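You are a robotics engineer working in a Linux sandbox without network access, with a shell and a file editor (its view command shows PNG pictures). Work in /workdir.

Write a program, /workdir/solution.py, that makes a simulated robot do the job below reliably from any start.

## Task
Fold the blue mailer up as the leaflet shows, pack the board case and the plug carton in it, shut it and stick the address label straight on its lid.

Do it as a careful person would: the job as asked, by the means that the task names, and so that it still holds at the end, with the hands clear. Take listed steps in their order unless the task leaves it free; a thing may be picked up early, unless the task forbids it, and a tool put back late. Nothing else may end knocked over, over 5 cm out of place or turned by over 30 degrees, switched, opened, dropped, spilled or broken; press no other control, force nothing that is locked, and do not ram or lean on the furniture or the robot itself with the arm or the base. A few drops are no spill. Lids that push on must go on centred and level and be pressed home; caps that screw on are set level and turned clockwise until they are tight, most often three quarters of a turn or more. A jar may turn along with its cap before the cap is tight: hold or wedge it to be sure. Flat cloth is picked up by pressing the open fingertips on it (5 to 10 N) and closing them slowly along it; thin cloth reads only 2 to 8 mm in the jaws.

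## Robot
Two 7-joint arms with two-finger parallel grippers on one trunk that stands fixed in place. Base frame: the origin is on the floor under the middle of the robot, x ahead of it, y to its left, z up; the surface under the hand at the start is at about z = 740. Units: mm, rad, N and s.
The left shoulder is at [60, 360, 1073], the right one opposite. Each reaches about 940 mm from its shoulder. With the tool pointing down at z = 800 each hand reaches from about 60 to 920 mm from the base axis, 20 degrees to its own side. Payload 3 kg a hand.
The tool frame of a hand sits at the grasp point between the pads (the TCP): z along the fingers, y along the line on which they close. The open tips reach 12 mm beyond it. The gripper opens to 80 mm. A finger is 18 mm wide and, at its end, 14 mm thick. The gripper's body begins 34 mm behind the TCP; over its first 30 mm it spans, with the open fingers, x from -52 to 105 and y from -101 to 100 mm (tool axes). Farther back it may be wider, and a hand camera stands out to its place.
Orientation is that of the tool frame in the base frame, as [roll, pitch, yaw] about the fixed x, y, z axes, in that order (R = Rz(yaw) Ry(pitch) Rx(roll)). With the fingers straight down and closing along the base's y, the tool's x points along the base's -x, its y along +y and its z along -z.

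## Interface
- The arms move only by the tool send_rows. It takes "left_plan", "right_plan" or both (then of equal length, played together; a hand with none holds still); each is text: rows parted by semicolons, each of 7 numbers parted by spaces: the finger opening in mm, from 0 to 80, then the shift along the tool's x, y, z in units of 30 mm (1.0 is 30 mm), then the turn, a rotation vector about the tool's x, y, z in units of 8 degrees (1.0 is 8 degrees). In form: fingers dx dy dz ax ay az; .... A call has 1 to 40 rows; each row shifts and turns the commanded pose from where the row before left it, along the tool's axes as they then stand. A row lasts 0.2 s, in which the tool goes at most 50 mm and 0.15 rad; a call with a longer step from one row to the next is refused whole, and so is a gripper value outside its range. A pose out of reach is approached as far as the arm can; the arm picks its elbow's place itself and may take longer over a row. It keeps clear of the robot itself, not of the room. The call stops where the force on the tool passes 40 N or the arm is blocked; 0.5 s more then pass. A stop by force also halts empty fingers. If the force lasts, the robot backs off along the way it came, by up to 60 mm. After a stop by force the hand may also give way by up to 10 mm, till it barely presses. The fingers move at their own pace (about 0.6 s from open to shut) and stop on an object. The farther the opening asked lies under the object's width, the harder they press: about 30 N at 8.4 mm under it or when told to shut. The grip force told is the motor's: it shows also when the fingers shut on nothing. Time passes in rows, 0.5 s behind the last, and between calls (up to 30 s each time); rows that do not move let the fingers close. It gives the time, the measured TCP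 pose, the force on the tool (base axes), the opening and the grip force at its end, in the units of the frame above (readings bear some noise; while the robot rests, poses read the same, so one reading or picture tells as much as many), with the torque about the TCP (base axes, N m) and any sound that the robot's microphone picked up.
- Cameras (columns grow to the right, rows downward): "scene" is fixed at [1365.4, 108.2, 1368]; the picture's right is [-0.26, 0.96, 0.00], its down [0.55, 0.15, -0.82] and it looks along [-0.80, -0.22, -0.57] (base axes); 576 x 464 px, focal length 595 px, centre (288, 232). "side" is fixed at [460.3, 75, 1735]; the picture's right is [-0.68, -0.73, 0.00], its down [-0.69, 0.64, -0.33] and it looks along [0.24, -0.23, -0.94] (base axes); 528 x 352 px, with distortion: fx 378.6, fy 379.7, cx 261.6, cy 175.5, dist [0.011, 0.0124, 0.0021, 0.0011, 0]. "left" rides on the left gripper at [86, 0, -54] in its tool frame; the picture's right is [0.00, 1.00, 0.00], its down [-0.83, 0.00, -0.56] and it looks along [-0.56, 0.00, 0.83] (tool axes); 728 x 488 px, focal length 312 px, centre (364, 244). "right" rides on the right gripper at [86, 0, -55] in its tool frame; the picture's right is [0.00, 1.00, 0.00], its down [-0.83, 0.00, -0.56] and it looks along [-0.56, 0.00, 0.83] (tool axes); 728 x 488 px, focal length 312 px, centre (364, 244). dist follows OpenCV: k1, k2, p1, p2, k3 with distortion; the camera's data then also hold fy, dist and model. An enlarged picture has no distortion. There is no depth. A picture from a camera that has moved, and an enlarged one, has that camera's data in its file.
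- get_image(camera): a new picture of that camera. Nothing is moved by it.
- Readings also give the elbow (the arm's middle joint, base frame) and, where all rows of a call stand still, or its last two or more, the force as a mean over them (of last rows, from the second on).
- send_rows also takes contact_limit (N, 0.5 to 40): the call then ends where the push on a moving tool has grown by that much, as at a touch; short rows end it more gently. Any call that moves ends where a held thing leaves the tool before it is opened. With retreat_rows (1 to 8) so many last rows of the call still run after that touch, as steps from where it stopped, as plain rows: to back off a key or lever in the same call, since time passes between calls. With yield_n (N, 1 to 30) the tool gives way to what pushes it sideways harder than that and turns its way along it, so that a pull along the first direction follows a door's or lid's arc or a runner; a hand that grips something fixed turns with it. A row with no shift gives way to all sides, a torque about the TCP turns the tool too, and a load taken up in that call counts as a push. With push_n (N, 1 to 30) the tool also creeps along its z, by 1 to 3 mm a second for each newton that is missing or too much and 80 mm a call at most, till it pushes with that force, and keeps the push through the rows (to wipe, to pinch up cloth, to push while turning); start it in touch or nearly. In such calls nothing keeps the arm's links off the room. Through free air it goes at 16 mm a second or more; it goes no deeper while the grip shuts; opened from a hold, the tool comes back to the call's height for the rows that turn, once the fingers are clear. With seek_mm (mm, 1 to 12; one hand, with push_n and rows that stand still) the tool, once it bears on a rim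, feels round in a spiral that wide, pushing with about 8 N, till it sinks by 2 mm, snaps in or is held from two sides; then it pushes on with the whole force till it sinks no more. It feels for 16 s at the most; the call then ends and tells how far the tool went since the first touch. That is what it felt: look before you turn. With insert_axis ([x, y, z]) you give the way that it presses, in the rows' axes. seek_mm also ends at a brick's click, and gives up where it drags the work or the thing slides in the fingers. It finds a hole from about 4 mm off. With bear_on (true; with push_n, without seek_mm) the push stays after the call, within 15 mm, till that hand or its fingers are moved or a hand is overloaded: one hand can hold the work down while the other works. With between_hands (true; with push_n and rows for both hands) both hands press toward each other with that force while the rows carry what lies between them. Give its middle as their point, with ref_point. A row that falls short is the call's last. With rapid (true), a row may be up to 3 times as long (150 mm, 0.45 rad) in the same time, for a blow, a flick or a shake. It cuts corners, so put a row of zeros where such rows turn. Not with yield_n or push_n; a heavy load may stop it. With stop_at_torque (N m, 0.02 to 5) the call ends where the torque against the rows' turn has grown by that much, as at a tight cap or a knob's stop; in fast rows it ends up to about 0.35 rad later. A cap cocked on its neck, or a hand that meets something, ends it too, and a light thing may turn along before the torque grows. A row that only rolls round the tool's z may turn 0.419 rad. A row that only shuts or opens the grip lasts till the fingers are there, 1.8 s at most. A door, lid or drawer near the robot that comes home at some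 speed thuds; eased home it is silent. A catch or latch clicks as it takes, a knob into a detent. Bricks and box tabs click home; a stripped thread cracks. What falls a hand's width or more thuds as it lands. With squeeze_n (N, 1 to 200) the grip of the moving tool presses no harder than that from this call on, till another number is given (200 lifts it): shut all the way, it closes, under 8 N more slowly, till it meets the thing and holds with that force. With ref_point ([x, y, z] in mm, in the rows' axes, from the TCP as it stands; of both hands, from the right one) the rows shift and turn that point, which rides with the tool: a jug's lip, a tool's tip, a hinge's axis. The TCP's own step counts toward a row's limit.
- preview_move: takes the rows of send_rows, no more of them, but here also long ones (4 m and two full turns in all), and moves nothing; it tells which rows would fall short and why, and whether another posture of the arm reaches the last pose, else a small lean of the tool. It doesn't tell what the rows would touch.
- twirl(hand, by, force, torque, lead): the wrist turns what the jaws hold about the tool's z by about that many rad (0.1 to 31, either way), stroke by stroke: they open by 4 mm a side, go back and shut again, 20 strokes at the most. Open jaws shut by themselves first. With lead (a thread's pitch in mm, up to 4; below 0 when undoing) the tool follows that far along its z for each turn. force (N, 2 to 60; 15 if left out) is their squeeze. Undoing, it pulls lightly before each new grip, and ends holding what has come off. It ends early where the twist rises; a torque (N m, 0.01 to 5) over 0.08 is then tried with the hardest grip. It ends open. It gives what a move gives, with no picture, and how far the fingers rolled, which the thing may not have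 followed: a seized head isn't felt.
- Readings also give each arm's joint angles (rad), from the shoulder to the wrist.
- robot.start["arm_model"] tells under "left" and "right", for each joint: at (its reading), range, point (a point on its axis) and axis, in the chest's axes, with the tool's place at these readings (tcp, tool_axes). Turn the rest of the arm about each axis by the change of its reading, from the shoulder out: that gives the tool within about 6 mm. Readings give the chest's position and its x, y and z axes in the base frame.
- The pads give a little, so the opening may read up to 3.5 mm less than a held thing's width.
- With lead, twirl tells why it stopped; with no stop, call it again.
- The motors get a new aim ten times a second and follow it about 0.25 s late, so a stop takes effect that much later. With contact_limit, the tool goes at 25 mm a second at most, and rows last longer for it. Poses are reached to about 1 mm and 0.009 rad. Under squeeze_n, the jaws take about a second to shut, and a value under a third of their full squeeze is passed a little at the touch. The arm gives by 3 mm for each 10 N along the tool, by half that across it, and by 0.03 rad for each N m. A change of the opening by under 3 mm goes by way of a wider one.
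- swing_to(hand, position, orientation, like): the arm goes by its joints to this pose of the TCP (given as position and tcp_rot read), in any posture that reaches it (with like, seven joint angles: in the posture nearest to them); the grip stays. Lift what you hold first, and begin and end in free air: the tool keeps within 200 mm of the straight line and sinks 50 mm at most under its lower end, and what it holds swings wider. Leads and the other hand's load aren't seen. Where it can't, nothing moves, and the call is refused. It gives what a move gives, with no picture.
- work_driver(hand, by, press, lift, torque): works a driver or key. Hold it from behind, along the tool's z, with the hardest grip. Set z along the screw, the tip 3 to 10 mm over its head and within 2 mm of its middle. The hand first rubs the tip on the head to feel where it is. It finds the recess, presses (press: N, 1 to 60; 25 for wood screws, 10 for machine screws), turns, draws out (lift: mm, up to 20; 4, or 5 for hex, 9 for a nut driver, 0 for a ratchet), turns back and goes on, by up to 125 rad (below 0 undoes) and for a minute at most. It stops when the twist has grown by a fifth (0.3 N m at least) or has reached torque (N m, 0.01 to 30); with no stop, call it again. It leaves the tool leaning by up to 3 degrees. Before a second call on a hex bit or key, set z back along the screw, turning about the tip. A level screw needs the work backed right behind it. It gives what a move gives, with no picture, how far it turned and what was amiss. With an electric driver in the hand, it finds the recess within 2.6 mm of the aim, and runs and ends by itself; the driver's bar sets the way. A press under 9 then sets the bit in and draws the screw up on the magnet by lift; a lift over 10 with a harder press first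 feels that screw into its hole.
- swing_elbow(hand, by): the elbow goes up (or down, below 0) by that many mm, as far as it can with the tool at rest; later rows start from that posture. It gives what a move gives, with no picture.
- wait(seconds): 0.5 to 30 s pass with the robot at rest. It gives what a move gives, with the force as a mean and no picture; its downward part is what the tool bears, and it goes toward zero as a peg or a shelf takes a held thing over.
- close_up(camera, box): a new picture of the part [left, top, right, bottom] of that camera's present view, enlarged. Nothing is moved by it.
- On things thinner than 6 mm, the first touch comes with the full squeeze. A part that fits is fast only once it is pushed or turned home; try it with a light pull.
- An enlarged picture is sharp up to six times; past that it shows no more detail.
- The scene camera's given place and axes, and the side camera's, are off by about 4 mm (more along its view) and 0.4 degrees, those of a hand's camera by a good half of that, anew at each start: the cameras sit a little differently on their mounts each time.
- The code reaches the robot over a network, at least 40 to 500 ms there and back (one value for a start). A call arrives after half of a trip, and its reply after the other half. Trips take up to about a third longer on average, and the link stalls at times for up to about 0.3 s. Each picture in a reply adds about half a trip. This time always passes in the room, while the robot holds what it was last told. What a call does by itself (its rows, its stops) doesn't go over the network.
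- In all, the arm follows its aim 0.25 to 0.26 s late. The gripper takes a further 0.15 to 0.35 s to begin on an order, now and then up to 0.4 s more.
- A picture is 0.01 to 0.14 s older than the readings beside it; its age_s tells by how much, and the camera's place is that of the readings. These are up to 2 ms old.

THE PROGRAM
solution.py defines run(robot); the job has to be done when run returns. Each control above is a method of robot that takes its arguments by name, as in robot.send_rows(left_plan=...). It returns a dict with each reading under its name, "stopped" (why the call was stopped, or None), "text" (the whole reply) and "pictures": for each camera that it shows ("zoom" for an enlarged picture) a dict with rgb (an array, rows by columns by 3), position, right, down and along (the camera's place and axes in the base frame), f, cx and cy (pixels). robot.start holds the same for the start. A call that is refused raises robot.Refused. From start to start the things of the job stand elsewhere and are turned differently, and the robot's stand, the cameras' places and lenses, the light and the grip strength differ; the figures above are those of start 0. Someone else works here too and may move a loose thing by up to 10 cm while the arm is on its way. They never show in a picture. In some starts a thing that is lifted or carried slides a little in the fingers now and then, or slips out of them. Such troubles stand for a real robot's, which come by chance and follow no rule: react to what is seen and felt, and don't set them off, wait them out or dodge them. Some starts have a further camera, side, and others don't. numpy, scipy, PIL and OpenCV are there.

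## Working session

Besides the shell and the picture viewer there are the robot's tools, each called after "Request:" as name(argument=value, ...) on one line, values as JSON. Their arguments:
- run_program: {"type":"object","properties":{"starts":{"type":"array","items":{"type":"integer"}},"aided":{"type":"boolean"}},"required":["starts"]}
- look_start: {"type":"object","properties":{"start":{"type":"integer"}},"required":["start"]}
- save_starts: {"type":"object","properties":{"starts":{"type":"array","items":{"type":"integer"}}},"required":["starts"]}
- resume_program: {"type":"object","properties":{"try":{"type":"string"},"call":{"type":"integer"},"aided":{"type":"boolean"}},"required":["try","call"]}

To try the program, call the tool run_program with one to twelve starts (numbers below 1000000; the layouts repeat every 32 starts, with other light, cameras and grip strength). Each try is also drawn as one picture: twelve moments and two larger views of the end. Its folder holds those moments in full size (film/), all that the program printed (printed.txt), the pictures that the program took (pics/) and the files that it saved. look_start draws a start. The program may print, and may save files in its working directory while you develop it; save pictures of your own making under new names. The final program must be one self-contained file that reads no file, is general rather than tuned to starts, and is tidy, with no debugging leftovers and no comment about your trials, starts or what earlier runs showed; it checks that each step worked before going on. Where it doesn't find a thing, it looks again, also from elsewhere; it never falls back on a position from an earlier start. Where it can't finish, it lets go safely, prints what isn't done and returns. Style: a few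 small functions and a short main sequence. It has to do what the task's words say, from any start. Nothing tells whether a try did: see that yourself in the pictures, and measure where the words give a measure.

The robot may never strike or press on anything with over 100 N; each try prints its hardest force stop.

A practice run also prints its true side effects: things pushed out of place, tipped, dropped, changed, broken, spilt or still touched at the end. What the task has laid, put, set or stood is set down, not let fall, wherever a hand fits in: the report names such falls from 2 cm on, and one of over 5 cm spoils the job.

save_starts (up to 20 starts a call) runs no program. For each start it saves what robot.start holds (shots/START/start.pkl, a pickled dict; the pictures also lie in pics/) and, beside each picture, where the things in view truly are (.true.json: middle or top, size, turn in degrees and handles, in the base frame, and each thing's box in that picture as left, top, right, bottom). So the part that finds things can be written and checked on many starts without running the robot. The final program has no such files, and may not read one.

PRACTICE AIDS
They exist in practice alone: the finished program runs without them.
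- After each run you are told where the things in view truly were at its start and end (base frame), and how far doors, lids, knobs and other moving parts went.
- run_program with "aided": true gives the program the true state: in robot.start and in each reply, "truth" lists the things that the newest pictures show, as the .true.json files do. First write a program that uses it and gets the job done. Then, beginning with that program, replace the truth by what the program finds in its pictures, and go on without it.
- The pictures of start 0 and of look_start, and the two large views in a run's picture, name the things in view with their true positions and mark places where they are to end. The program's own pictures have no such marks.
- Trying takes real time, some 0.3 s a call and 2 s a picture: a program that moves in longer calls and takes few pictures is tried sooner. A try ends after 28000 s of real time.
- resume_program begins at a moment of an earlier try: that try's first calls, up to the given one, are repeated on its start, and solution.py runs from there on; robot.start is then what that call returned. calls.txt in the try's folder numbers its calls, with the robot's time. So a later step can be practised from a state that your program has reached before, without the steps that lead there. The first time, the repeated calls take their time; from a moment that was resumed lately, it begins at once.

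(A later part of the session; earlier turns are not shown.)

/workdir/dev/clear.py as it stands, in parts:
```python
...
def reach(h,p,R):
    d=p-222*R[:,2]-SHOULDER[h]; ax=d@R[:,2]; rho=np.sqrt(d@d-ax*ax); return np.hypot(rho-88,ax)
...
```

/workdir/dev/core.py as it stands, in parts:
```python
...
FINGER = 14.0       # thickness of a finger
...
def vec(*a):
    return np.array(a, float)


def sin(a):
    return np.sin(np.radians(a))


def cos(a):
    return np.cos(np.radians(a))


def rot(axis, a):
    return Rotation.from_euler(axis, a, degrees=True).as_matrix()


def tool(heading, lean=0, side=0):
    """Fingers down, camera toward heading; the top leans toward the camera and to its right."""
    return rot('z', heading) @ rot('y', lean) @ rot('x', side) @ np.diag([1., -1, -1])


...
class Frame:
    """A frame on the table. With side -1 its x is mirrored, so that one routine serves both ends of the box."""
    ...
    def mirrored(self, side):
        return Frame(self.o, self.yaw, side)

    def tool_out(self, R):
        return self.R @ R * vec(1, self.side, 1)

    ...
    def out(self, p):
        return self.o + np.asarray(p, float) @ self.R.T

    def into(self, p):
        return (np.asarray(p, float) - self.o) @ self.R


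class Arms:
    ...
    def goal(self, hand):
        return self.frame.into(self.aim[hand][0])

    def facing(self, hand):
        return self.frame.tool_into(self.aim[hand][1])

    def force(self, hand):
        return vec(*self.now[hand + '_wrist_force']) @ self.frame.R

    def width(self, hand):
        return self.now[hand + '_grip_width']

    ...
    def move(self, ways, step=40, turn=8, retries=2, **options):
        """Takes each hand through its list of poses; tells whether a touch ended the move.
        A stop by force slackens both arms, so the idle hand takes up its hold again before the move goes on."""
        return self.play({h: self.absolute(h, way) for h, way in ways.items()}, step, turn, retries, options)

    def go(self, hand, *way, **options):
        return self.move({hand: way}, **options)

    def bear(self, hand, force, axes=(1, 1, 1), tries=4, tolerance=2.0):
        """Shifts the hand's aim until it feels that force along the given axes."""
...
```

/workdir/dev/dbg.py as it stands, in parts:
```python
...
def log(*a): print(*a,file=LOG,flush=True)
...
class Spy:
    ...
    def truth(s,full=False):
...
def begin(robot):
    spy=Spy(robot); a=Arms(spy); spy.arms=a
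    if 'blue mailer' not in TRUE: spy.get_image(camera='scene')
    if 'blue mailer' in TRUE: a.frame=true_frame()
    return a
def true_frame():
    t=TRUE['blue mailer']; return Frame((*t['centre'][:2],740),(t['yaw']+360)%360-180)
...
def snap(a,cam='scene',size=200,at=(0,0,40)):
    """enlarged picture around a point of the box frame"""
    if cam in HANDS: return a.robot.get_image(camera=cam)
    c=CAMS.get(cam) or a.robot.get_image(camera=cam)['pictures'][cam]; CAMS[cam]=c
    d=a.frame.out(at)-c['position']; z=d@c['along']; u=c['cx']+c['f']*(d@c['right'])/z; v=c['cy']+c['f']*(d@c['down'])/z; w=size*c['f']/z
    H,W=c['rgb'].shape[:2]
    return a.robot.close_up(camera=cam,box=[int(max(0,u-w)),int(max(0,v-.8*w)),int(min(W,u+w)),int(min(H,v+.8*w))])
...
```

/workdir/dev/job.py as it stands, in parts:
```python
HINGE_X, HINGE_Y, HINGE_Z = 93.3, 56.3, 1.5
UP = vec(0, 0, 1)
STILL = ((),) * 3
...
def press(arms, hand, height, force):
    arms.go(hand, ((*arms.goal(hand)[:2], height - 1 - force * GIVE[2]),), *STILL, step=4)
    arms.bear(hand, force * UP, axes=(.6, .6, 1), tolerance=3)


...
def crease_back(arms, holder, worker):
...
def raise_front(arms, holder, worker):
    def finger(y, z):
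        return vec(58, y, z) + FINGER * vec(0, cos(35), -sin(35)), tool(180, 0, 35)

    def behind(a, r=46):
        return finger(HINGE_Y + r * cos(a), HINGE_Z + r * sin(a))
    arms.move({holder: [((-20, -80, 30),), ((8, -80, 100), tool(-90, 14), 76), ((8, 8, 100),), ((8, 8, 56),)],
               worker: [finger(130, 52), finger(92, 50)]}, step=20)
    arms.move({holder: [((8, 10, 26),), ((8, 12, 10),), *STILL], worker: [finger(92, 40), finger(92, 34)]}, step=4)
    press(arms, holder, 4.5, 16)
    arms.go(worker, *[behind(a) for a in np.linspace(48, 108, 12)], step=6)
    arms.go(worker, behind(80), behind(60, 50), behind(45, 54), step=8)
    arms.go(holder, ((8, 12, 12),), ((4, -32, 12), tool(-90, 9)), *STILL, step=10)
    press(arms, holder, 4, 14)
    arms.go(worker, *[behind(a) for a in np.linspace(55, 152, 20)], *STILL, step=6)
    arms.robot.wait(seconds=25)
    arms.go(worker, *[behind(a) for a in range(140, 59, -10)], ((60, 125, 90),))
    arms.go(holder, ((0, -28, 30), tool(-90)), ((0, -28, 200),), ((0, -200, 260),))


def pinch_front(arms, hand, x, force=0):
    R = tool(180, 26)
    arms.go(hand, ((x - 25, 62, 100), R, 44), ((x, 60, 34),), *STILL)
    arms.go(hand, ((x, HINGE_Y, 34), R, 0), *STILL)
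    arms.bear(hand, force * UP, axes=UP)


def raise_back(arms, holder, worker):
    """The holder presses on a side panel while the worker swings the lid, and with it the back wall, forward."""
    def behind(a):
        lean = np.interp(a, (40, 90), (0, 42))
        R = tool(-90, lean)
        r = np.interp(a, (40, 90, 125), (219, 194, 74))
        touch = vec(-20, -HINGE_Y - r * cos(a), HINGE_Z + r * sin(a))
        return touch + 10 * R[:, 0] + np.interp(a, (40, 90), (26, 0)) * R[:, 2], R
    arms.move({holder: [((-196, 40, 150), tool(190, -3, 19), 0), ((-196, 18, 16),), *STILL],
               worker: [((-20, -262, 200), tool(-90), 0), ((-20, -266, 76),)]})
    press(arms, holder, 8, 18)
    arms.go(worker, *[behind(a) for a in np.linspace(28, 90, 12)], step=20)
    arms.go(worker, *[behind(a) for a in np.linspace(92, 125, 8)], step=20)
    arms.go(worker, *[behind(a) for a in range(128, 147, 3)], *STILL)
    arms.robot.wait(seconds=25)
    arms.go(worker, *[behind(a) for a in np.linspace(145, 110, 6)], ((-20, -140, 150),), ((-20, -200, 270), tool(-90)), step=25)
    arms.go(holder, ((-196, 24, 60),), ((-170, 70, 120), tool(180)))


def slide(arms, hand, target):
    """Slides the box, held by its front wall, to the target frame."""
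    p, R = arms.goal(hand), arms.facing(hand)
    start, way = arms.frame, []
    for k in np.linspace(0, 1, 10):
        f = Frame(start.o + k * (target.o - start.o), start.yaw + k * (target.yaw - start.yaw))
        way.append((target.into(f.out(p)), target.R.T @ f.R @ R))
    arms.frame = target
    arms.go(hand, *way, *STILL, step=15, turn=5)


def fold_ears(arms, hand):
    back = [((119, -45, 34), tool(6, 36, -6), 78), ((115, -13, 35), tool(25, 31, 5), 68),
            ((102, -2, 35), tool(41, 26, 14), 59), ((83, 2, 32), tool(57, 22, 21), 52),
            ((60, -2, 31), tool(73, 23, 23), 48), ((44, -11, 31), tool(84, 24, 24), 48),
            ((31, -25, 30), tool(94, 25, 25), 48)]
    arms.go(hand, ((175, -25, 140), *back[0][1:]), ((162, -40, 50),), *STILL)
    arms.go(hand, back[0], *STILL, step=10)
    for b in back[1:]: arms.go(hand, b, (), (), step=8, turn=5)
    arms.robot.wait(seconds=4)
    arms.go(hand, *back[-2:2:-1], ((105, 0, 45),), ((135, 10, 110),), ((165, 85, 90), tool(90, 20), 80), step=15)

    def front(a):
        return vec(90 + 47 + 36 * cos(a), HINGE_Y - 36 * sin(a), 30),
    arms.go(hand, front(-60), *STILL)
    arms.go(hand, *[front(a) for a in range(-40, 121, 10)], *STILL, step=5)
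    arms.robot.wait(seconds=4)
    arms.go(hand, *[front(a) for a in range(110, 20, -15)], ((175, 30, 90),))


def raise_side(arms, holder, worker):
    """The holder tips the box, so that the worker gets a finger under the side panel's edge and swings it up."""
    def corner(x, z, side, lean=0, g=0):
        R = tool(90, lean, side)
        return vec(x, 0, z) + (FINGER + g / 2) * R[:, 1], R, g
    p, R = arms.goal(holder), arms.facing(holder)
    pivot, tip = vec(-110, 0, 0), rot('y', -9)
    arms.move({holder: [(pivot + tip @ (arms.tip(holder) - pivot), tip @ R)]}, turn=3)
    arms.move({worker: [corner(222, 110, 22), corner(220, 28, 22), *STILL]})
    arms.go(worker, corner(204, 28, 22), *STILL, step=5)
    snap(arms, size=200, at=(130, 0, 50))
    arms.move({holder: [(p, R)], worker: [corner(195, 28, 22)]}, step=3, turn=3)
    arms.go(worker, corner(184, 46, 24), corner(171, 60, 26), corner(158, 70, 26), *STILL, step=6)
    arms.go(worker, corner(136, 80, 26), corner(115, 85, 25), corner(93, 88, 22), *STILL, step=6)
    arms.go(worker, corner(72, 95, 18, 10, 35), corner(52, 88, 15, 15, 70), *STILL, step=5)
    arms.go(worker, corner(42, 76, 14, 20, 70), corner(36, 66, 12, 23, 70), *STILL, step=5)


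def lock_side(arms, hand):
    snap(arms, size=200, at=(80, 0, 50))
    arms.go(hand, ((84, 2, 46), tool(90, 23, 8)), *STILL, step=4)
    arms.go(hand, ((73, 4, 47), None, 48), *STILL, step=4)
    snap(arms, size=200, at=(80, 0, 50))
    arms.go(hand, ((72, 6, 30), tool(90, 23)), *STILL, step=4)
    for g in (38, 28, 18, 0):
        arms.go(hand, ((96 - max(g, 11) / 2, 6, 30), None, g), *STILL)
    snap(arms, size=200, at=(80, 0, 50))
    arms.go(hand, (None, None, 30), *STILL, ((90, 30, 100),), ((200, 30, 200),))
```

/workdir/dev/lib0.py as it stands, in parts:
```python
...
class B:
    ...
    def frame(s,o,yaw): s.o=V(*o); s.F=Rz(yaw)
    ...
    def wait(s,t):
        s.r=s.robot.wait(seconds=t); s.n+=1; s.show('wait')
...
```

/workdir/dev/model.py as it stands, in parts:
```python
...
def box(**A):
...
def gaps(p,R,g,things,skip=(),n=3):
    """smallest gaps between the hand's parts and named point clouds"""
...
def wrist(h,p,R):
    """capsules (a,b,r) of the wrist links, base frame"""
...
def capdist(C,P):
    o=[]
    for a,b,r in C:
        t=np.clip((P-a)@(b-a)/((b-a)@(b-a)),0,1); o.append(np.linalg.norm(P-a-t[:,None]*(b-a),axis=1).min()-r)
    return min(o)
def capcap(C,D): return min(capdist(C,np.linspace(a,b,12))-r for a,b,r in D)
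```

View /workdir/runs/036_start0/film.png

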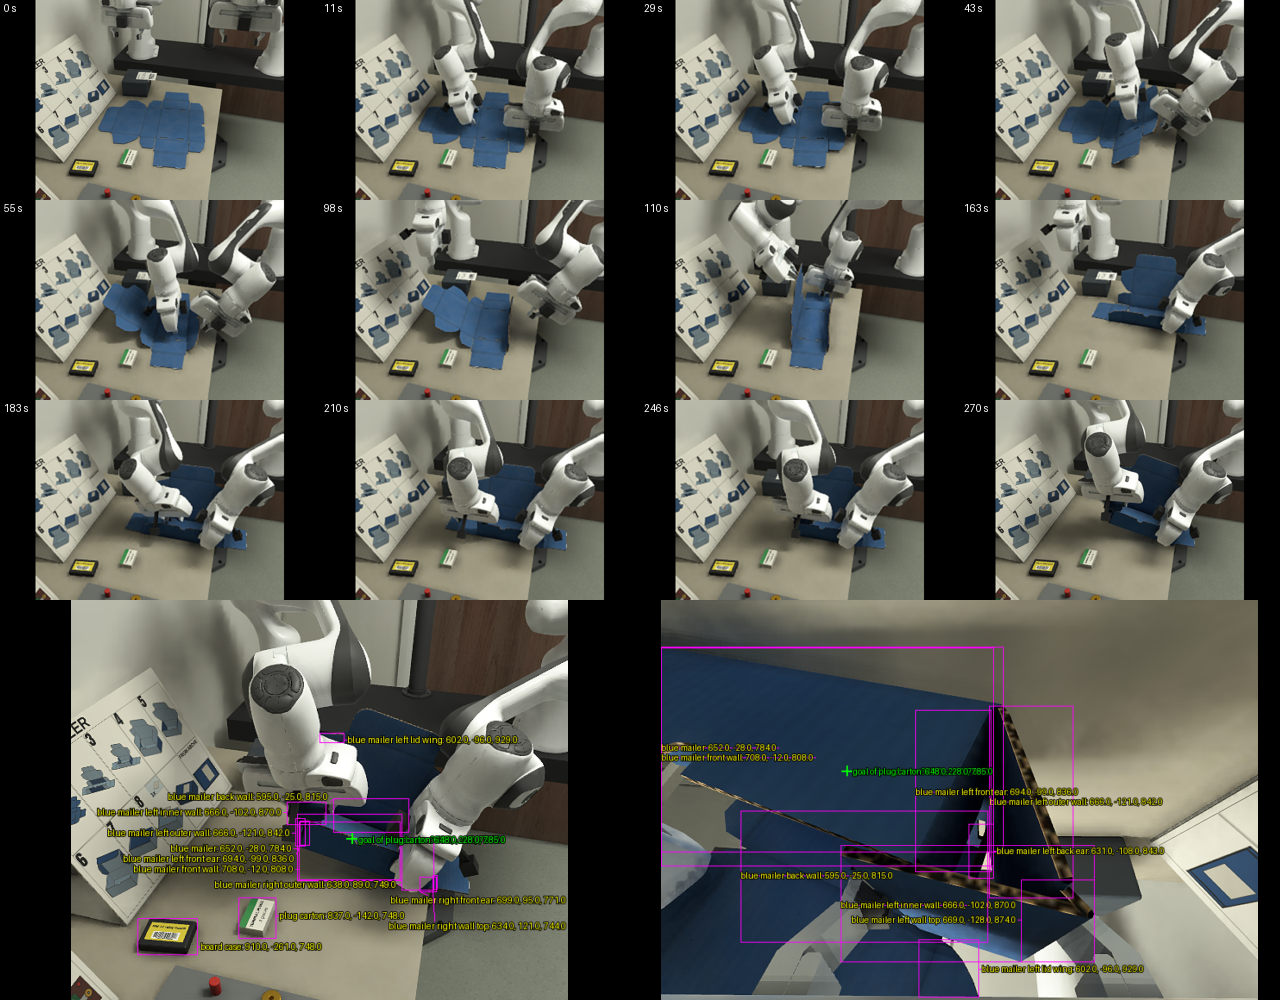

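```bash
cd /workdir
cat > dev/c1.py <<'E'
from model import *
F=Frame((650,8,740),-90)
def chk(name,h,p,R,g,A,side=1,skip=()):
    f=F.mirrored(side); B=box(**A); P=np.vstack([B[k] for k in('L','T','wl','wr')])
    C=wrist(h,f.out(p),f.tool_out(R))
    print(name,h[0],'arm-lid',round(capdist(C,F.out(P))),gaps(p,R,g,{k:B[k] for k in B if k not in skip},skip=('fing',)),'reach',int(reach(h,f.out(p),f.tool_out(R))))
    return C
def corner(x, z, side, lean=0, g=0):
    R = tool(90, lean, side)
    return vec(x, 0, z) + (FINGER + g / 2) * R[:, 1], R, g
if __name__=='__main__':
  for side,w,h in((1,'right','left'),(-1,'left','right')):
    A=dict(B=90,F=90,ebl=88,efl=90)
    H=chk('hold',h,vec(-60,56.3,34),tool(180,26),3,A,side,skip=('F',))
    for c,O in((corner(220,28,22),{}),(corner(158,70,26),dict(Ol=30,Tl=30,Il=12)),(corner(115,85,25),dict(Ol=50,Tl=45,Il=10)),(corner(93,88,22),dict(Ol=65,Tl=56,Il=10)),(corner(72,95,18,10,35),dict(Ol=80,Tl=50,Il=10)),(corner(52,88,15,15,70),dict(Ol=87,Tl=56,Il=10)),(corner(36,66,12,23,70),dict(Ol=90,Tl=73,Il=24)),
      ((vec(88,2,49.5),tool(90,23,8),70),dict(Ol=90,Tl=85,Il=30)),((vec(76,4,49.5),tool(90,23,4),46),dict(Ol=90,Tl=85,Il=30)),((vec(79,6,38.5),tool(90,23),38),dict(Ol=90,Tl=85,Il=50)),((vec(90,6,28),tool(90,23),10),dict(Ol=90,Tl=90,Il=90))):
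        C=chk(str(np.round(c[0])),w,*c,{**A,**O},side); print('    arms',round(capcap(C,H)))
E
cd dev && python3 c1.py | paste - - | cut -c1-200
```

```text
hold l arm-lid 24 [(8, 'knuck+', 'efr'), (8, 'knuck-', 'efr'), (11, 'palm', 'efr')] reach 597	[233.  -0.  23.] r arm-lid 98 [(28, 'body', 'table'), (46, 'palm', 'wl'), (56, 'knuck-', 'Il')] reach 515
    arms 264	[171.  -0.  64.] r arm-lid 81 [(8, 'knuck-', 'Il'), (20, 'knuck+', 'Il'), (24, 'palm', 'Il')] reach 516
    arms 228	[128.  -0.  79.] r arm-lid 65 [(8, 'knuck-', 'Il'), (9, 'block', 'wl'), (24, 'palm', 'Il')] reach 523
    arms 194	[106.  -0.  83.] r arm-lid 56 [(4, 'block', 'wl'), (23, 'knuck-', 'Il'), (32, 'block', 'L')] reach 531
    arms 171	[102.  -2.  85.] r arm-lid 60 [(12, 'block', 'wl'), (28, 'block', 'L'), (28, 'knuck-', 'Il')] reach 568
    arms 164	[99. -3. 76.] r arm-lid 53 [(15, 'block', 'wl'), (25, 'block', 'L'), (27, 'knuck-', 'Il')] reach 590
    arms 152	[84. -4. 57.] r arm-lid 43 [(24, 'block', 'wl'), (26, 'block', 'L'), (28, 'knuck-', 'Il')] reach 629
    arms 129	[88.  2. 50.] r arm-lid 38 [(24, 'palm', 'Tl'), (24, 'palm', 'Ol'), (24, 'palm', 'Il')] reach 641
    arms 118	[76.  4. 50.] r arm-lid 38 [(15, 'knuck+', 'Tl'), (15, 'knuck+', 'Ol'), (19, 'knuck+', 'Il')] reach 653
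    arms 96	[79.  6. 38.] r arm-lid 27 [(7, 'knuck+', 'Tl'), (7, 'knuck+', 'Ol'), (13, 'knuck+', 'efl')] reach 661
    arms 83	[90.  6. 28.] r arm-lid 19 [(3, 'palm', 'Il'), (3, 'palm', 'Ol'), (3, 'palm', 'Tl')] reach 658
    arms 89	hold r arm-lid 0 [(8, 'knuck+', 'efr'), (8, 'knuck-', 'efr'), (11, 'palm', 'efr')] reach 602
[233.  -0.  23.] l arm-lid 131 [(28, 'body', 'table'), (46, 'palm', 'wl'), (56, 'knuck-', 'Il')] reach 513	    arms 266
[171.  -0.  64.] l arm-lid 97 [(8, 'knuck-', 'Il'), (20, 'knuck+', 'Il'), (24, 'palm', 'Il')] reach 513	    arms 222
[128.  -0.  79.] l arm-lid 75 [(8, 'knuck-', 'Il'), (9, 'block', 'wl'), (24, 'palm', 'Il')] reach 520	    arms 186
[106.  -0.  83.] l arm-lid 63 [(4, 'block', 'wl'), (23, 'knuck-', 'Il'), (32, 'block', 'L')] reach 527	    arms 156
[102.  -2.  85.] l arm-lid 68 [(12, 'block', 'wl'), (28, 'block', 'L'), (28, 'knuck-', 'Il')] reach 563	    arms 145
[99. -3. 76.] l arm-lid 70 [(15, 'block', 'wl'), (25, 'block', 'L'), (27, 'knuck-', 'Il')] reach 585	    arms 140
[84. -4. 57.] l arm-lid 58 [(24, 'block', 'wl'), (26, 'block', 'L'), (28, 'knuck-', 'Il')] reach 624	    arms 124
[88.  2. 50.] l arm-lid 55 [(24, 'palm', 'Tl'), (24, 'palm', 'Ol'), (24, 'palm', 'Il')] reach 635	    arms 116
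[76.  4. 50.] l arm-lid 47 [(15, 'knuck+', 'Tl'), (15, 'knuck+', 'Ol'), (19, 'knuck+', 'Il')] reach 647	    arms 94
[79.  6. 38.] l arm-lid 40 [(7, 'knuck+', 'Tl'), (7, 'knuck+', 'Ol'), (13, 'knuck+', 'efl')] reach 655	    arms 84
[90.  6. 28.] l arm-lid 38 [(3, 'palm', 'Il'), (3, 'palm', 'Ol'), (3, 'palm', 'Tl')] reach 652	    arms 93
```

```bash
cd /workdir/dev && ls && cat > c2.py <<'E'
from c1 import *
W=lambda side,w:[wrist(w,F.mirrored(side).out(p),F.mirrored(side).tool_out(R)) for p,R in((vec(76,4,49),tool(90,23,4)),(vec(31,-25,30),tool(94,25,25)),(vec(120,25,30),tool(90,20)))]
for x,l in((-60,26),(-68,18),(-72,10),(-72,0)):
    H=chk(f'{x} {l}','left',vec(x,56.3,34),tool(180,l),3,dict(B=90,F=90),1,skip=('F','efr')); print('  arms',[round(capcap(C,H)) for C in W(1,'right')])
for x,l,z in((-60,26,34),(-52,32,38),(-50,38,42),(-56,32,42)):
    H=chk(f'{x} {l}','right',vec(x,56.3,z),tool(180,l),3,dict(B=90,F=90,efr=90,ebr=90,Or=90,Tr=90,Ir=90),-1,skip=('F',)); print('  arms',[round(capcap(C,H)) for C in W(-1,'left')])
E
python3 c2.py | paste - -
```

```text
a.png
b.png
blank_raw.png
c.png
c1.py
clear.py
core.py
dbg.py
e1.py
e2.py
e3.py
job.py
lay.py
lib0.py
model.py
mont.py
scenes0.png
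scenes1.png
summ.py
-60 26 l arm-lid 24 [(12, 'palm', 'L'), (12, 'palm', 'wr'), (14, 'palm', 'B')] reach 597	  arms [96, 110, 116]
-68 18 l arm-lid 18 [(12, 'palm', 'L'), (12, 'palm', 'wr'), (18, 'palm', 'B')] reach 601	  arms [86, 100, 107]
-72 10 l arm-lid 10 [(12, 'palm', 'L'), (12, 'palm', 'wr'), (20, 'palm', 'B')] reach 608	  arms [72, 87, 89]
-72 0 l arm-lid -1 [(12, 'palm', 'L'), (12, 'palm', 'wr'), (22, 'palm', 'B')] reach 621	  arms [33, 53, 52]
-60 26 r arm-lid 0 [(3, 'knuck-', 'Ir'), (3, 'knuck-', 'Tr'), (6, 'knuck+', 'Tr')] reach 602	  arms [94, 107, 120]
-52 32 r arm-lid 10 [(7, 'palm', 'Tr'), (7, 'palm', 'Or'), (8, 'knuck-', 'Ir')] reach 600	  arms [101, 116, 128]
-50 38 r arm-lid 24 [(7, 'palm', 'Tr'), (7, 'palm', 'Or'), (8, 'knuck-', 'Ir')] reach 597	  arms [116, 133, 142]
-56 32 r arm-lid 15 [(7, 'knuck-', 'Ir'), (7, 'knuck-', 'Tr'), (9, 'knuck+', 'Tr')] reach 598	  arms [104, 121, 132]
```

```bash
cd /workdir && python3 - <<'E'
s=open('dev/job.py').read()
a=s.index("    press(arms, holder, 4.5, 16)")
b=s.index("def slide(")
s=s[:a]+'''    press(arms, holder, 4.5, 16)
    arms.go(worker, *[behind(a) for a in np.linspace(48, 124, 14)], *STILL, step=6)
    arms.go(worker, behind(100), behind(80), behind(60, 52), ((58, 130, 90),), step=12)
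    arms.go(holder, ((8, 6, 30), tool(-90)), ((8, 6, 200),), ((0, -200, 260),))


def pinch_front(arms, hand, x, lean, z):
    R = tool(180, lean)
    arms.go(hand, ((x - 66 * sin(lean), 70, z + 66), R, 60), ((x, 70, z),), *STILL)
    for y, g in ((66, 30), (60, 14), (HINGE_Y, 0)):
        arms.go(hand, ((x, y, z), R, g), *STILL, step=4)


def raise_back(arms, holder, worker):
    """The holder presses on a side panel while the worker swings the lid, and with it the back wall, forward."""
    def behind(a):
        R = tool(-90, np.interp(a, (40, 90, 125, 160), (0, 42, 42, 22)))
        r = np.interp(a, (40, 90, 125), (219, 194, 74))
        touch = vec(-20, -HINGE_Y - r * cos(a), HINGE_Z + r * sin(a))
        return touch + 10 * R[:, 0] + np.interp(a, (40, 90), (26, 0)) * R[:, 2], R
    arms.move({holder: [((-196, 40, 150), tool(190, -3, 19), 0), ((-196, 18, 16),), *STILL],
               worker: [((-20, -262, 200), tool(-90), 0), ((-20, -266, 76),)]})
    press(arms, holder, 8, 18)
    arms.go(worker, *[behind(a) for a in np.linspace(28, 90, 12)], step=20)
    arms.go(worker, *[behind(a) for a in np.linspace(92, 125, 8)], step=20)
    arms.go(worker, *[behind(a) for a in range(128, 150, 3)], *STILL)
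    for a in (152, 155, 158, 161):
        arms.go(worker, behind(a), *STILL)
        if arms.force(worker)[2] > 24:
            break
    arms.robot.wait(seconds=25)
    arms.go(worker, *[behind(a) for a in np.linspace(150, 110, 6)], ((-20, -140, 150),), ((-20, -200, 270), tool(-90)), step=25)
    arms.go(holder, ((-196, 24, 60),), ((-170, 70, 120), tool(180)))


'''+s[b:]
s=s.replace("((8, 8, 100),), ((8, 8, 56),)]","((8, 2, 100),), ((8, 2, 52),)]").replace("[((8, 10, 26),), ((8, 12, 10),), *STILL]","[((8, 4, 24),), ((8, 6, 10),), *STILL]")
open('dev/job.py','w').write(s)
E
cat > dev/e2.py <<'E'
def run(robot):
    a=begin(robot); a.frame=Frame((618.7,-42.3,740),8.6)
    a.robot.get_image(camera='side')
    crease_back(a,'right','left')
    raise_front(a,'right','left')
    a.robot.get_image(camera='side'); a.frame=true_frame()
    raise_back(a,'left','right')
    a.robot.get_image(camera='side'); a.frame=true_frame()
    pinch_front(a,'left',-68,18,34)
    if a.width('left')<1.5: return
    slide(a,'left',Frame((575,5,740),a.frame.yaw-25))
    slide(a,'left',Frame((580,5,740),-90))
    slide(a,'left',Frame((655,8,740),-90))
    a.bear('left',8*UP)
    a.robot.get_image(camera='side'); a.frame=true_frame()
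    snap(a,size=200,at=(0,0,50))
    log(a.robot.truth(True))
E
./mk e2
```

```text
(no output)
```

Request:
run_program(starts=[0], aided=true)

```text
start 0: the program ran to its end; ended at 146 s after 56 calls; force stops 0; side effects: ship box front is still touched; picture: runs/037_start0/film.png
truly, at the start (base frame, mm): blue mailer middle [619.0, -42.0, 741.0], turned -171.0 degrees; board case middle [910.0, -261.0, 748.0], turned 99.0 degrees; blue mailer inside top [619.0, -46.0, 743.0], turned -171.0 degrees; plug carton middle [837.0, -142.0, 748.0], turned -177.0 degrees; address label middle [420.0, -212.0, 815.0], turned -172.0 degrees; label feeder middle [425.0, -253.0, 777.0], turned -172.0 degrees; blue mailer right lid wing middle [542.0, -227.0, 741.0], turned to 0.0 degrees (shut 90.0, open 0.0); blue mailer right back ear middle [518.0, -143.0, 741.0], turned to 0.0 degrees (shut 90.0, open 0.0); blue mailer lid middle [644.0, -211.0, 741.0], turned to -0.0 degrees (shut 90.0, open 0.0); blue mailer tuck flap middle [656.0, -291.0, 741.0], turned to -0.0 degrees (shut 90.0, open 0.0); leaflet middle [695.0, -433.0, 873.0], turned 180.0 degrees; blue mailer right wall top middle [465.0, -66.0, 741.0], turned to 0.0 degrees (shut 90.0, open 0.0); blue mailer right inner wall middle [433.0, -71.0, 741.0], turned to 0.0 degrees (shut 90.0, open 0.0); blue mailer back wall middle [632.0, -128.0, 741.0], turned to -0.0 degrees (shut 90.0, open 0.0); blue mailer right outer wall middle [497.0, -61.0, 741.0], turned to -0.0 degrees (shut 90.0, open 0.0); blue mailer front wall middle [606.0, 42.0, 741.0], turned to 0.0 degrees (shut 90.0, open 0.0)
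truly, at the end (base frame, mm): blue mailer middle [650.0, 10.0, 741.0], turned 90.0 degrees; board case middle [910.0, -261.0, 748.0], turned 99.0 degrees; blue mailer inside top [646.0, 10.0, 743.0], turned 90.0 degrees; plug carton middle [837.0, -142.0, 748.0], turned -177.0 degrees; address label middle [420.0, -212.0, 815.0], turned -172.0 degrees; blue mailer right front ear middle [706.0, 125.0, 770.0], turned to -0.0 degrees (shut 90.0, open 0.0); blue mailer front wall middle [707.0, 10.0, 771.0], turned to 88.8 degrees (shut 90.0, open 0.0); blue mailer right outer wall middle [649.0, 133.0, 742.0], turned to 0.2 degrees (shut 90.0, open 0.0); blue mailer right wall top middle [649.0, 165.0, 742.0], turned to -0.3 degrees (shut 90.0, open 0.0); blue mailer back wall middle [592.0, 9.0, 771.0], turned to 87.9 degrees (shut 90.0, open 0.0); blue mailer right lid wing middle [588.0, 113.0, 856.0], turned to 0.1 degrees (shut 90.0, open 0.0); blue mailer right back ear middle [575.0, 118.0, 769.0], turned to -40.8 degrees (shut 90.0, open 0.0); blue mailer right inner wall middle [649.0, 198.0, 742.0], turned to 0.3 degrees (shut 90.0, open 0.0); blue mailer lid middle [589.0, 9.0, 855.0], turned to -0.0 degrees (shut 90.0, open 0.0); blue mailer left front ear middle [707.0, -105.0, 770.0], turned to -0.0 degrees (shut 90.0, open 0.0); blue mailer tuck flap middle [586.0, 9.0, 936.0], turned to 0.6 degrees (shut 90.0, open 0.0)
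truly, parts that move: blue mailer right lid wing turns from 90 (shut) to 0 (open) degrees: 0 at the start, 0 to 0.1 on the way, 0.1 at the end; blue mailer right back ear turns from 90 (shut) to 0 (open) degrees: 0 at the start, -72.6 to 0.1 on the way, -40.8 at the end; blue mailer lid turns from 90 (shut) to 0 (open) degrees: -0 at the start, -0 to 7.6 on the way, -0 at the end; blue mailer tuck flap turns from 90 (shut) to 0 (open) degrees: -0 at the start, -0 to 1.1 on the way, 0.6 at the end; blue mailer right wall top turns from 90 (shut) to 0 (open) degrees: 0 at the start, -0.4 to 0 on the way, -0.3 at the end; blue mailer right inner wall turns from 90 (shut) to 0 (open) degrees: 0 at the start, 0 to 0.5 on the way, 0.3 at the end; blue mailer back wall turns from 90 (shut) to 0 (open) degrees: -0 at the start, -0 to 160.5 on the way, 87.9 at the end; blue mailer right outer wall turns from 90 (shut) to 0 (open) degrees: -0 at the start, -0.1 to 2.1 on the way, 0.2 at the end
```

```bash
cd /workdir && ./lg 170 | awk '/raise_front/{p=1} p||/stop/'
```

```text
#20 raise_front t42 L[58.5 106.7 43. ] g0 f[-0.3 0.5 0.8] R[9.9 2.9 51.8] g76 f[-0.4 0.2 0.9] M[621,-53,774]/8/35  
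#21 raise_front t46 L[58.6 107. 25.5] g0 f[0.9 4.1 -2.9] R[9.5 5.6 15.1] g76 f[-0.8 -0.8 12.2] B=32 F=18 Ol=2 M[620,-44,752]/8/11  
#22 press<raise_front t48 fl[-1 0 -4] R[9.5 6.8 5.4] g76 f[-0.9 2.8 14.5] F=42 M[620,-42,742]/8/0  
#23 raise_front t52 L[63.5 47.4 39. ] g0 f[0.6 14.9 5.4] fr[-1 -5 13] F=109 Ol=0 M[621,-45,741]/7/0  
#24 raise_front t56 L[57.6 129.1 90. ] g0 f[-0.7 0.1 -0.5] fr[1 -3 13] F=56  
#25 raise_front t59 R[-1.3 -199. 261.6] g76 f[0. -0.6 -0.2]   
#26  get_image side 
#27 raise_back t63 L[-196.2 18.7 14.2] g0 f[0.5 0.2 0.4] R[-19.9 -268.4 72.9] g0 f[-1.5 0.2 0. ] q[0.5 0.6 0.4 2.3 0.6 -0. 0.5]   
#28 press<raise_back t65 L[-196.1 18.8 6.5] g0 f[-2.7 2.7 11.1] q[0.5 0.6 0.4 2.3 0.6 -0. 0.5] Or=0 M[621,-46,742]/7/0  
#29 bear<press t66 L[-196.1 18.8 6. ] g0 f[-1.7 3.1 15.4] q[0.5 0.6 0.4 2.3 0.6 -0. 0.5]   
#30 bear<press t68 L[-196. 18.4 5.9] g0 f[-3.4 3.4 15.5] q[0.5 0.6 0.4 2.3 0.6 -0. 0.5]   
#31 bear<press t69 L[-196.1 18.4 5.7] g0 f[-2.3 4.4 18.3] q[0.5 0.6 0.4 2.3 0.6 -0. 0.5]   
#32 raise_back t74 fl[-2 4 17] R[-19.8 -64.1 187.4] g0 f[-0.1 -1.9 -1.3] B=85 L=8 M[621,-45,742]/7/0  
#33 raise_back t77 fl[-3 3 18] R[-19.4 -22.8 55.9] g0 f[0.5 -0.8 1.7] B=125 L=4 M[622,-45,742]/7/0  
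#34 raise_back t80 fl[-3 3 18] R[-19.5 -5.4 39.5] g0 f[-4.9 -6.6 11.4] B=144 L=7 M[622,-45,741]/7/0 ebr=-14  
#35 raise_back t81 fl[-2 3 18] R[-19.2 -3.4 36.5] g0 f[-4. -7.4 10.7] B=148 ebr=-24  
#36 raise_back t83 fl[-3 4 17] R[-19. -1.8 34.3] g0 f[-4.3 -8.1 13. ] B=150 ebr=-32  
#37 raise_back t84 fl[-2 3 17] R[-18.8 -0.2 31.3] g0 f[-4.2 -6.9 14.8] B=153 L=4 M[622,-44,741]/7/0 ebl=-44 ebr=-44  
#38 raise_back t86 fl[-2 2 17] R[-18.9 2.2 26.2] g0 f[-3.9 -5.1 11.2] B=158 L=2 ebl=-62 ebr=-62  
#39 raise_back wait  B=160 F=54 ebl=-73 ebr=-73
#40 raise_back t116 fl[-2 1 18] R[-20.4 -201.4 267.7] g0 f[-0.3 0.4 0.5] B=98 M[622,-44,742]/7/0 ebr=-41  
#41 raise_back t118 L[-170.2 71.3 120.1] g0 f[-0.7 0.1 -0.6] M[621,-44,742]/7/0  
#42  get_image side 
#43 pinch_front t121 L[-67.8 69.6 35. ] g60 f[0.8 -1.4 0.1] M[622,-44,741]/7/0  
#44 pinch_front t122 L[-68.2 66. 35. ] g30 f[-0.5 -0. 0.1] B=95 M[624,-52,742]/9/0  
#45 pinch_front t124 L[-67. 59.2 36.4] g14 f[-0.8 1.4 3.6] F=59 M[627,-60,741]/11/0  
#46 pinch_front t126 L[-66.8 51.2 40.9] g8 f[1.9 -3.8 9.8] F=74 M[625,-59,741]/10/0  
#47 slide t129 L[-63.9 52. 41.1] g7 f[2.7 -4.9 14.4] q[0.6 0.5 -0.1 2.4 -0.5 -0. 0.7] B=93 F=76 M[577,-8,742]/-15/0  
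#48 slide t136 L[-69.5 56.3 41.1] g3 f[-3.5 -4.8 14.1] B=88 F=88 L=0 M[579,8,741]/-89/0  
#49 slide t139 L[-67.4 53.7 40.8] g4 f[0.1 -9.9 15.6] F=85 M[648,10,741]/-90/0  
#50 bear t141 L[-67.5 52.8 40.8] g3 f[-0.4 -7. 11.8]   
#51 bear t142 L[-67.5 52. 40.9] g3 f[-0.1 -3. 5.1] F=89 M[649,10,741]/-90/0  
#52 bear t143 L[-67.5 51.8 40.9] g3 f[0.9 -1.8 6.2]   
#53 bear t145 L[-67.5 51.9 40.9] g3 f[-1.1 -2.6 9. ]   
#54  get_image side 
#55 snap get_image scene 
#56 snap close_up scene 
B=88 F=89 T=1 ebl=-73 ebr=-41
```

```bash
cd /workdir/dev && cat > c3.py <<'E'
from model import *
from scipy.optimize import minimize
F=Frame((655,8,740),-90)
feeder=np.array([(x,y,z) for x in np.arange(370,491,8) for y in np.arange(-300,-105,8) for z in(815,790,760)],float)
def pose(e,v):
    r,z,h,l,s,g=v; R=tool(h,l,s); pad=vec(90+r*cos(e),-56.3+r*sin(e),z)
    y=R[:,1]  # tool y points to the rear finger
    return pad-(g/2+3)*y,R,g
def score(e,v,prev,show=False):
    p,R,g=pose(e,v); A=box(B=93,F=90,ebl=e); T={k:A[k][::2] for k in('L','wl','B','F','efl','ebl','Ol','Il')}; T['fd']=F.into(feeder)
    G=gaps(p,R,g,T,skip=(('fing','ebl'),('knuc','ebl')),n=3)
    K=gaps(p,R,g,{'ebl':A['ebl']},skip=('fing','palm','bloc','cam','l7','wris'),n=1)
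    arm=capdist(wrist('right',F.out(p),F.tool_out(R)),F.out(np.vstack([A[k][::3] for k in('L','T','wl')])))
    mis=np.degrees(np.arccos(np.clip(R[:,1]@vec(sin(e),-cos(e),0),-1,1)))
    if show: print(e,np.round(v).astype(int),np.round(p),G,K,round(arm),round(mis))
    return -min(G[0][0],12)-min(arm,15)*.5+max(0,mis-30)*.3+.03*np.sum(np.abs(v-prev))+.3*abs(v[0]-40)+.5*max(0,v[1]-34)+.3*max(0,28-v[1])+max(0,v[5]-78)-min(K[0][0],2)
rng=np.random.default_rng(0)
prev=vec(42,34,6,36,-6,78)
for e in(0,-15,-30,-45,-58):
    v=prev.copy(); best=score(e,v,prev)
    for i in range(500):
        w=v+rng.normal(size=6)*vec(2,1.5,6,3,3,4)*(rng.random(6)<.5)
        s=score(e,w,prev)
        if s<best: v,best=w,s
    score(e,v,prev,True); prev=v
E
time python3 c3.py
```

```text
0 [40 34  6 36  1 78] [126. -15.  34.] [(14, 'knuck-', 'efl'), (17, 'fing-', 'efl'), (19, 'body', 'table')] [(17, 'knuck+', 'ebl')] 56 5
-15 [40 34  5 36 -1 77] [124. -25.  33.] [(13, 'block', 'wl'), (17, 'body', 'table'), (17, 'palm', 'wl')] [(16, 'knuck+', 'ebl')] 54 21
-30 [40 34 -5 30 -8 78] [125. -35.  29.] [(12, 'palm', 'wl'), (12, 'block', 'wl'), (16, 'fing-', 'Ol')] [(17, 'knuck+', 'ebl')] 42 30
-45 [ 40  33 -42  21 -12  78] [143. -52.  25.] [(10, 'block', 'wl'), (10, 'fing-', 'Il'), (19, 'palm', 'wl')] [(15, 'knuck+', 'ebl')] 42 13
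-58 [ 40  34 -50   8 -15  77] [141. -63.  24.] [(8, 'l7', 'wl'), (8, 'fing-', 'Il'), (8, 'block', 'wl')] [(12, 'knuck+', 'ebl')] 23 17
real	1m6.428s
user	1m2.941s
sys	0m2.230s
```

```bash
cd /workdir && python3 - <<'E'
s=open('dev/job.py').read()
a=s.index("def pinch_front")
b=s.index("def raise_back(")
s=s[:a]+'''def pinch_front(arms, hand, x, lean, z, angle=90):
    """Takes the front wall, which stands at that angle, between the fingers and brings it upright."""
    def astride(a, slack):
        r = z - HINGE_Z
        return (x, HINGE_Y + (r + 58) / 2 * cos(a), HINGE_Z + r * sin(a)), tool(180, lean), (58 - r) * cos(a) + slack
    p, R, g = astride(angle, 40)
    arms.go(hand, (p + vec(-66 * sin(lean), 0, 66), R, g), (p,), *STILL)
    for a in np.arange(angle, 85, 12):
        arms.go(hand, astride(a, 3), (), (), step=4)
    arms.go(hand, astride(90, 0), *STILL, step=4)


'''+s[b:]
s=s.replace("for a in (152, 155, 158, 161):","for a in (153, 157, 160):")
s=s.replace('''    arms.go(hand, ((175, -25, 140), *back[0][1:]), ((162, -40, 50),), *STILL)
''','''    arms.go(hand, ((190, -100, 150), tool(0, 33, -12), 0), ((170, -114, 50),), ((118, -114, 40),), *STILL, step=25)
    arms.go(hand, (None, None, 80), *STILL, ((170, -110, 46),), ((180, -70, 90),), ((162, -40, 50), *back[0][1:]), *STILL, step=20)
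''').replace("    for b in back[1:]: arms.go(hand, b, (), (), step=8, turn=5)\n","    for b in back[1:]:\n        arms.go(hand, b, (), (), step=8, turn=5)\n")
a=s.index("def raise_side")
s=s[:a]+'''def raise_side(arms, holder, worker):
    """The holder tips the box, so that the worker gets a finger under the side panel's edge and swings it up."""
    def corner(x, z, side, lean=0, g=0):
        R = tool(90, lean, side)
        return vec(x, 6, z) + (FINGER + g / 2) * R[:, 1], R, g
    p, R = arms.goal(holder), arms.facing(holder)
    pivot, tip = vec(-110, 0, 0), rot('y', -9)
    arms.move({holder: [(pivot + tip @ (arms.tip(holder) - pivot), tip @ R)]}, turn=3)
    arms.move({worker: [corner(222, 110, 22), corner(220, 28, 22), *STILL]})
    arms.go(worker, corner(204, 28, 22), *STILL, step=5)
    arms.move({holder: [(p, R)], worker: [corner(195, 28, 22)]}, step=3, turn=3)
    arms.go(worker, corner(184, 46, 24), corner(171, 60, 26), corner(158, 70, 26), *STILL, step=6)
    arms.go(worker, corner(136, 80, 26), corner(115, 85, 25), corner(93, 88, 22), *STILL, step=6)
    arms.go(worker, corner(72, 95, 18, 10, 35), corner(52, 88, 15, 15, 70), *STILL, step=5)
    arms.go(worker, corner(42, 76, 14, 20, 70), corner(38, 66, 12, 23, 70), *STILL, step=5)


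def lock_side(arms, hand):
    arms.go(hand, ((88, 6, 47), tool(90, 23, 8)), *STILL, step=4)
    for x, z, side, g in ((77, 47, 4, 46), (80, 39, 0, 37), (83, 34, 0, 28), (87.5, 32, 0, 18), (90.5, 31, 0, 11)):
        arms.go(hand, ((x, 6, z), tool(90, 23, side), g), *STILL, step=4)
    for z in range(28, 15, -2):
        arms.go(hand, ((90.5, 6, z),), *STILL)
        if arms.force(hand)[2] > 16:
            break
    arms.go(hand, (None, None, 0), *STILL)
    arms.go(hand, (None, None, 30), *STILL)
    arms.go(hand, ((90, 30, 100),), ((200, 30, 200),))
'''
open('dev/job.py','w').write(s)
E
cat >> dev/dbg.py <<'E'
def sync(a):
    a.robot.get_image(camera='side'); a.robot.get_image(camera='scene'); a.frame=true_frame().mirrored(a.frame.side); log(a.robot.truth(True))
E
cat > dev/e2.py <<'E'
def run(robot):
    a=begin(robot); a.frame=Frame((618.7,-42.3,740),8.6)
    a.robot.get_image(camera='side')
    crease_back(a,'right','left')
    raise_front(a,'right','left')
    sync(a)
    raise_back(a,'left','right')
    sync(a)
    pinch_front(a,'left',-68,18,34,55)
    if a.width('left')<1.5: return
    slide(a,'left',Frame((575,5,740),a.frame.yaw-25))
    slide(a,'left',Frame((580,5,740),-90))
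    slide(a,'left',Frame((655,8,740),-90))
    a.bear('left',8*UP)
    sync(a)
    fold_ears(a,'right')
    sync(a)
    raise_side(a,'left','right')
    lock_side(a,'right')
    sync(a)
    snap(a,size=200,at=(80,0,50))
E
./mk e2
```

```text
(no output)
```

Request:
run_program(starts=[0], aided=true)

```text
start 0: the program ran to its end; ended at 259 s after 110 calls; force stops 2, the hardest at 40 N; side effects: ship box front is still touched; picture: runs/038_start0/film.png
truly, at the start (base frame, mm): blue mailer middle [619.0, -42.0, 741.0], turned -171.0 degrees; board case middle [910.0, -261.0, 748.0], turned 99.0 degrees; blue mailer inside top [619.0, -46.0, 743.0], turned -171.0 degrees; plug carton middle [837.0, -142.0, 748.0], turned -177.0 degrees; address label middle [420.0, -212.0, 815.0], turned -172.0 degrees; label feeder middle [425.0, -253.0, 777.0], turned -172.0 degrees; blue mailer right lid wing middle [542.0, -227.0, 741.0], turned to 0.0 degrees (shut 90.0, open 0.0); blue mailer right back ear middle [518.0, -143.0, 741.0], turned to 0.0 degrees (shut 90.0, open 0.0); blue mailer lid middle [644.0, -211.0, 741.0], turned to -0.0 degrees (shut 90.0, open 0.0); blue mailer tuck flap middle [656.0, -291.0, 741.0], turned to -0.0 degrees (shut 90.0, open 0.0); leaflet middle [695.0, -433.0, 873.0], turned 180.0 degrees; blue mailer right wall top middle [465.0, -66.0, 741.0], turned to 0.0 degrees (shut 90.0, open 0.0); blue mailer right inner wall middle [433.0, -71.0, 741.0], turned to 0.0 degrees (shut 90.0, open 0.0); blue mailer back wall middle [632.0, -128.0, 741.0], turned to -0.0 degrees (shut 90.0, open 0.0); blue mailer right outer wall middle [497.0, -61.0, 741.0], turned to -0.0 degrees (shut 90.0, open 0.0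); blue mailer front wall middle [606.0, 42.0, 741.0], turned to 0.0 degrees (shut 90.0, open 0.0)
truly, at the end (base frame, mm): blue mailer middle [654.0, 10.0, 742.0], turned 90.0 degrees; board case middle [910.0, -261.0, 748.0], turned 99.0 degrees; blue mailer inside top [650.0, 10.0, 743.0], turned 90.0 degrees; plug carton middle [837.0, -142.0, 748.0], turned -177.0 degrees; address label middle [420.0, -212.0, 815.0], turned -172.0 degrees; blue mailer right front ear middle [711.0, 125.0, 770.0], turned to -0.0 degrees (shut 90.0, open 0.0); blue mailer front wall middle [711.0, 10.0, 771.0], turned to 89.6 degrees (shut 90.0, open 0.0); blue mailer right outer wall middle [654.0, 133.0, 742.0], turned to 0.8 degrees (shut 90.0, open 0.0); blue mailer right wall top middle [654.0, 166.0, 742.0], turned to -0.2 degrees (shut 90.0, open 0.0); blue mailer right inner wall middle [654.0, 198.0, 743.0], turned to 0.2 degrees (shut 90.0, open 0.0); blue mailer back wall middle [590.0, 10.0, 770.0], turned to 74.5 degrees (shut 90.0, open 0.0); blue mailer right back ear middle [577.0, 121.0, 765.0], turned to -32.6 degrees (shut 90.0, open 0.0); blue mailer right lid wing middle [573.0, 113.0, 853.0], turned to -1.2 degrees (shut 90.0, open 0.0); blue mailer left front ear middle [686.0, -80.0, 770.0], turned to 90.6 degrees (shut 90.0, open 0.0); blue mailer lid middle [574.0, 10.0, 853.0], turned to 6.6 degrees (shut 90.0, open 0.0); blue mailer left lid wing middle [585.0, -91.0, 855.0], turned to 32.2 degrees (shut 90.0, open 0.0)
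truly, parts that move: blue mailer right lid wing turns from 90 (shut) to 0 (open) degrees: 0 at the start, -1.2 to 0.1 on the way, -1.2 at the end; blue mailer right back ear turns from 90 (shut) to 0 (open) degrees: 0 at the start, -69.2 to 0.1 on the way, -32.6 at the end; blue mailer lid turns from 90 (shut) to 0 (open) degrees: -0 at the start, -0.4 to 7.9 on the way, 6.6 at the end; blue mailer tuck flap turns from 90 (shut) to 0 (open) degrees: -0 at the start, -0 to 1 on the way, 0.7 at the end; blue mailer right wall top turns from 90 (shut) to 0 (open) degrees: 0 at the start, -0.3 to 0 on the way, -0.2 at the end; blue mailer right inner wall turns from 90 (shut) to 0 (open) degrees: 0 at the start, 0 to 0.4 on the way, 0.2 at the end; blue mailer back wall turns from 90 (shut) to 0 (open) degrees: -0 at the start, -0 to 159.4 on the way, 74.5 at the end; blue mailer right outer wall turns from 90 (shut) to 0 (open) degrees: -0 at the start, -0 to 2.5 on the way, 0.8 at the end
```

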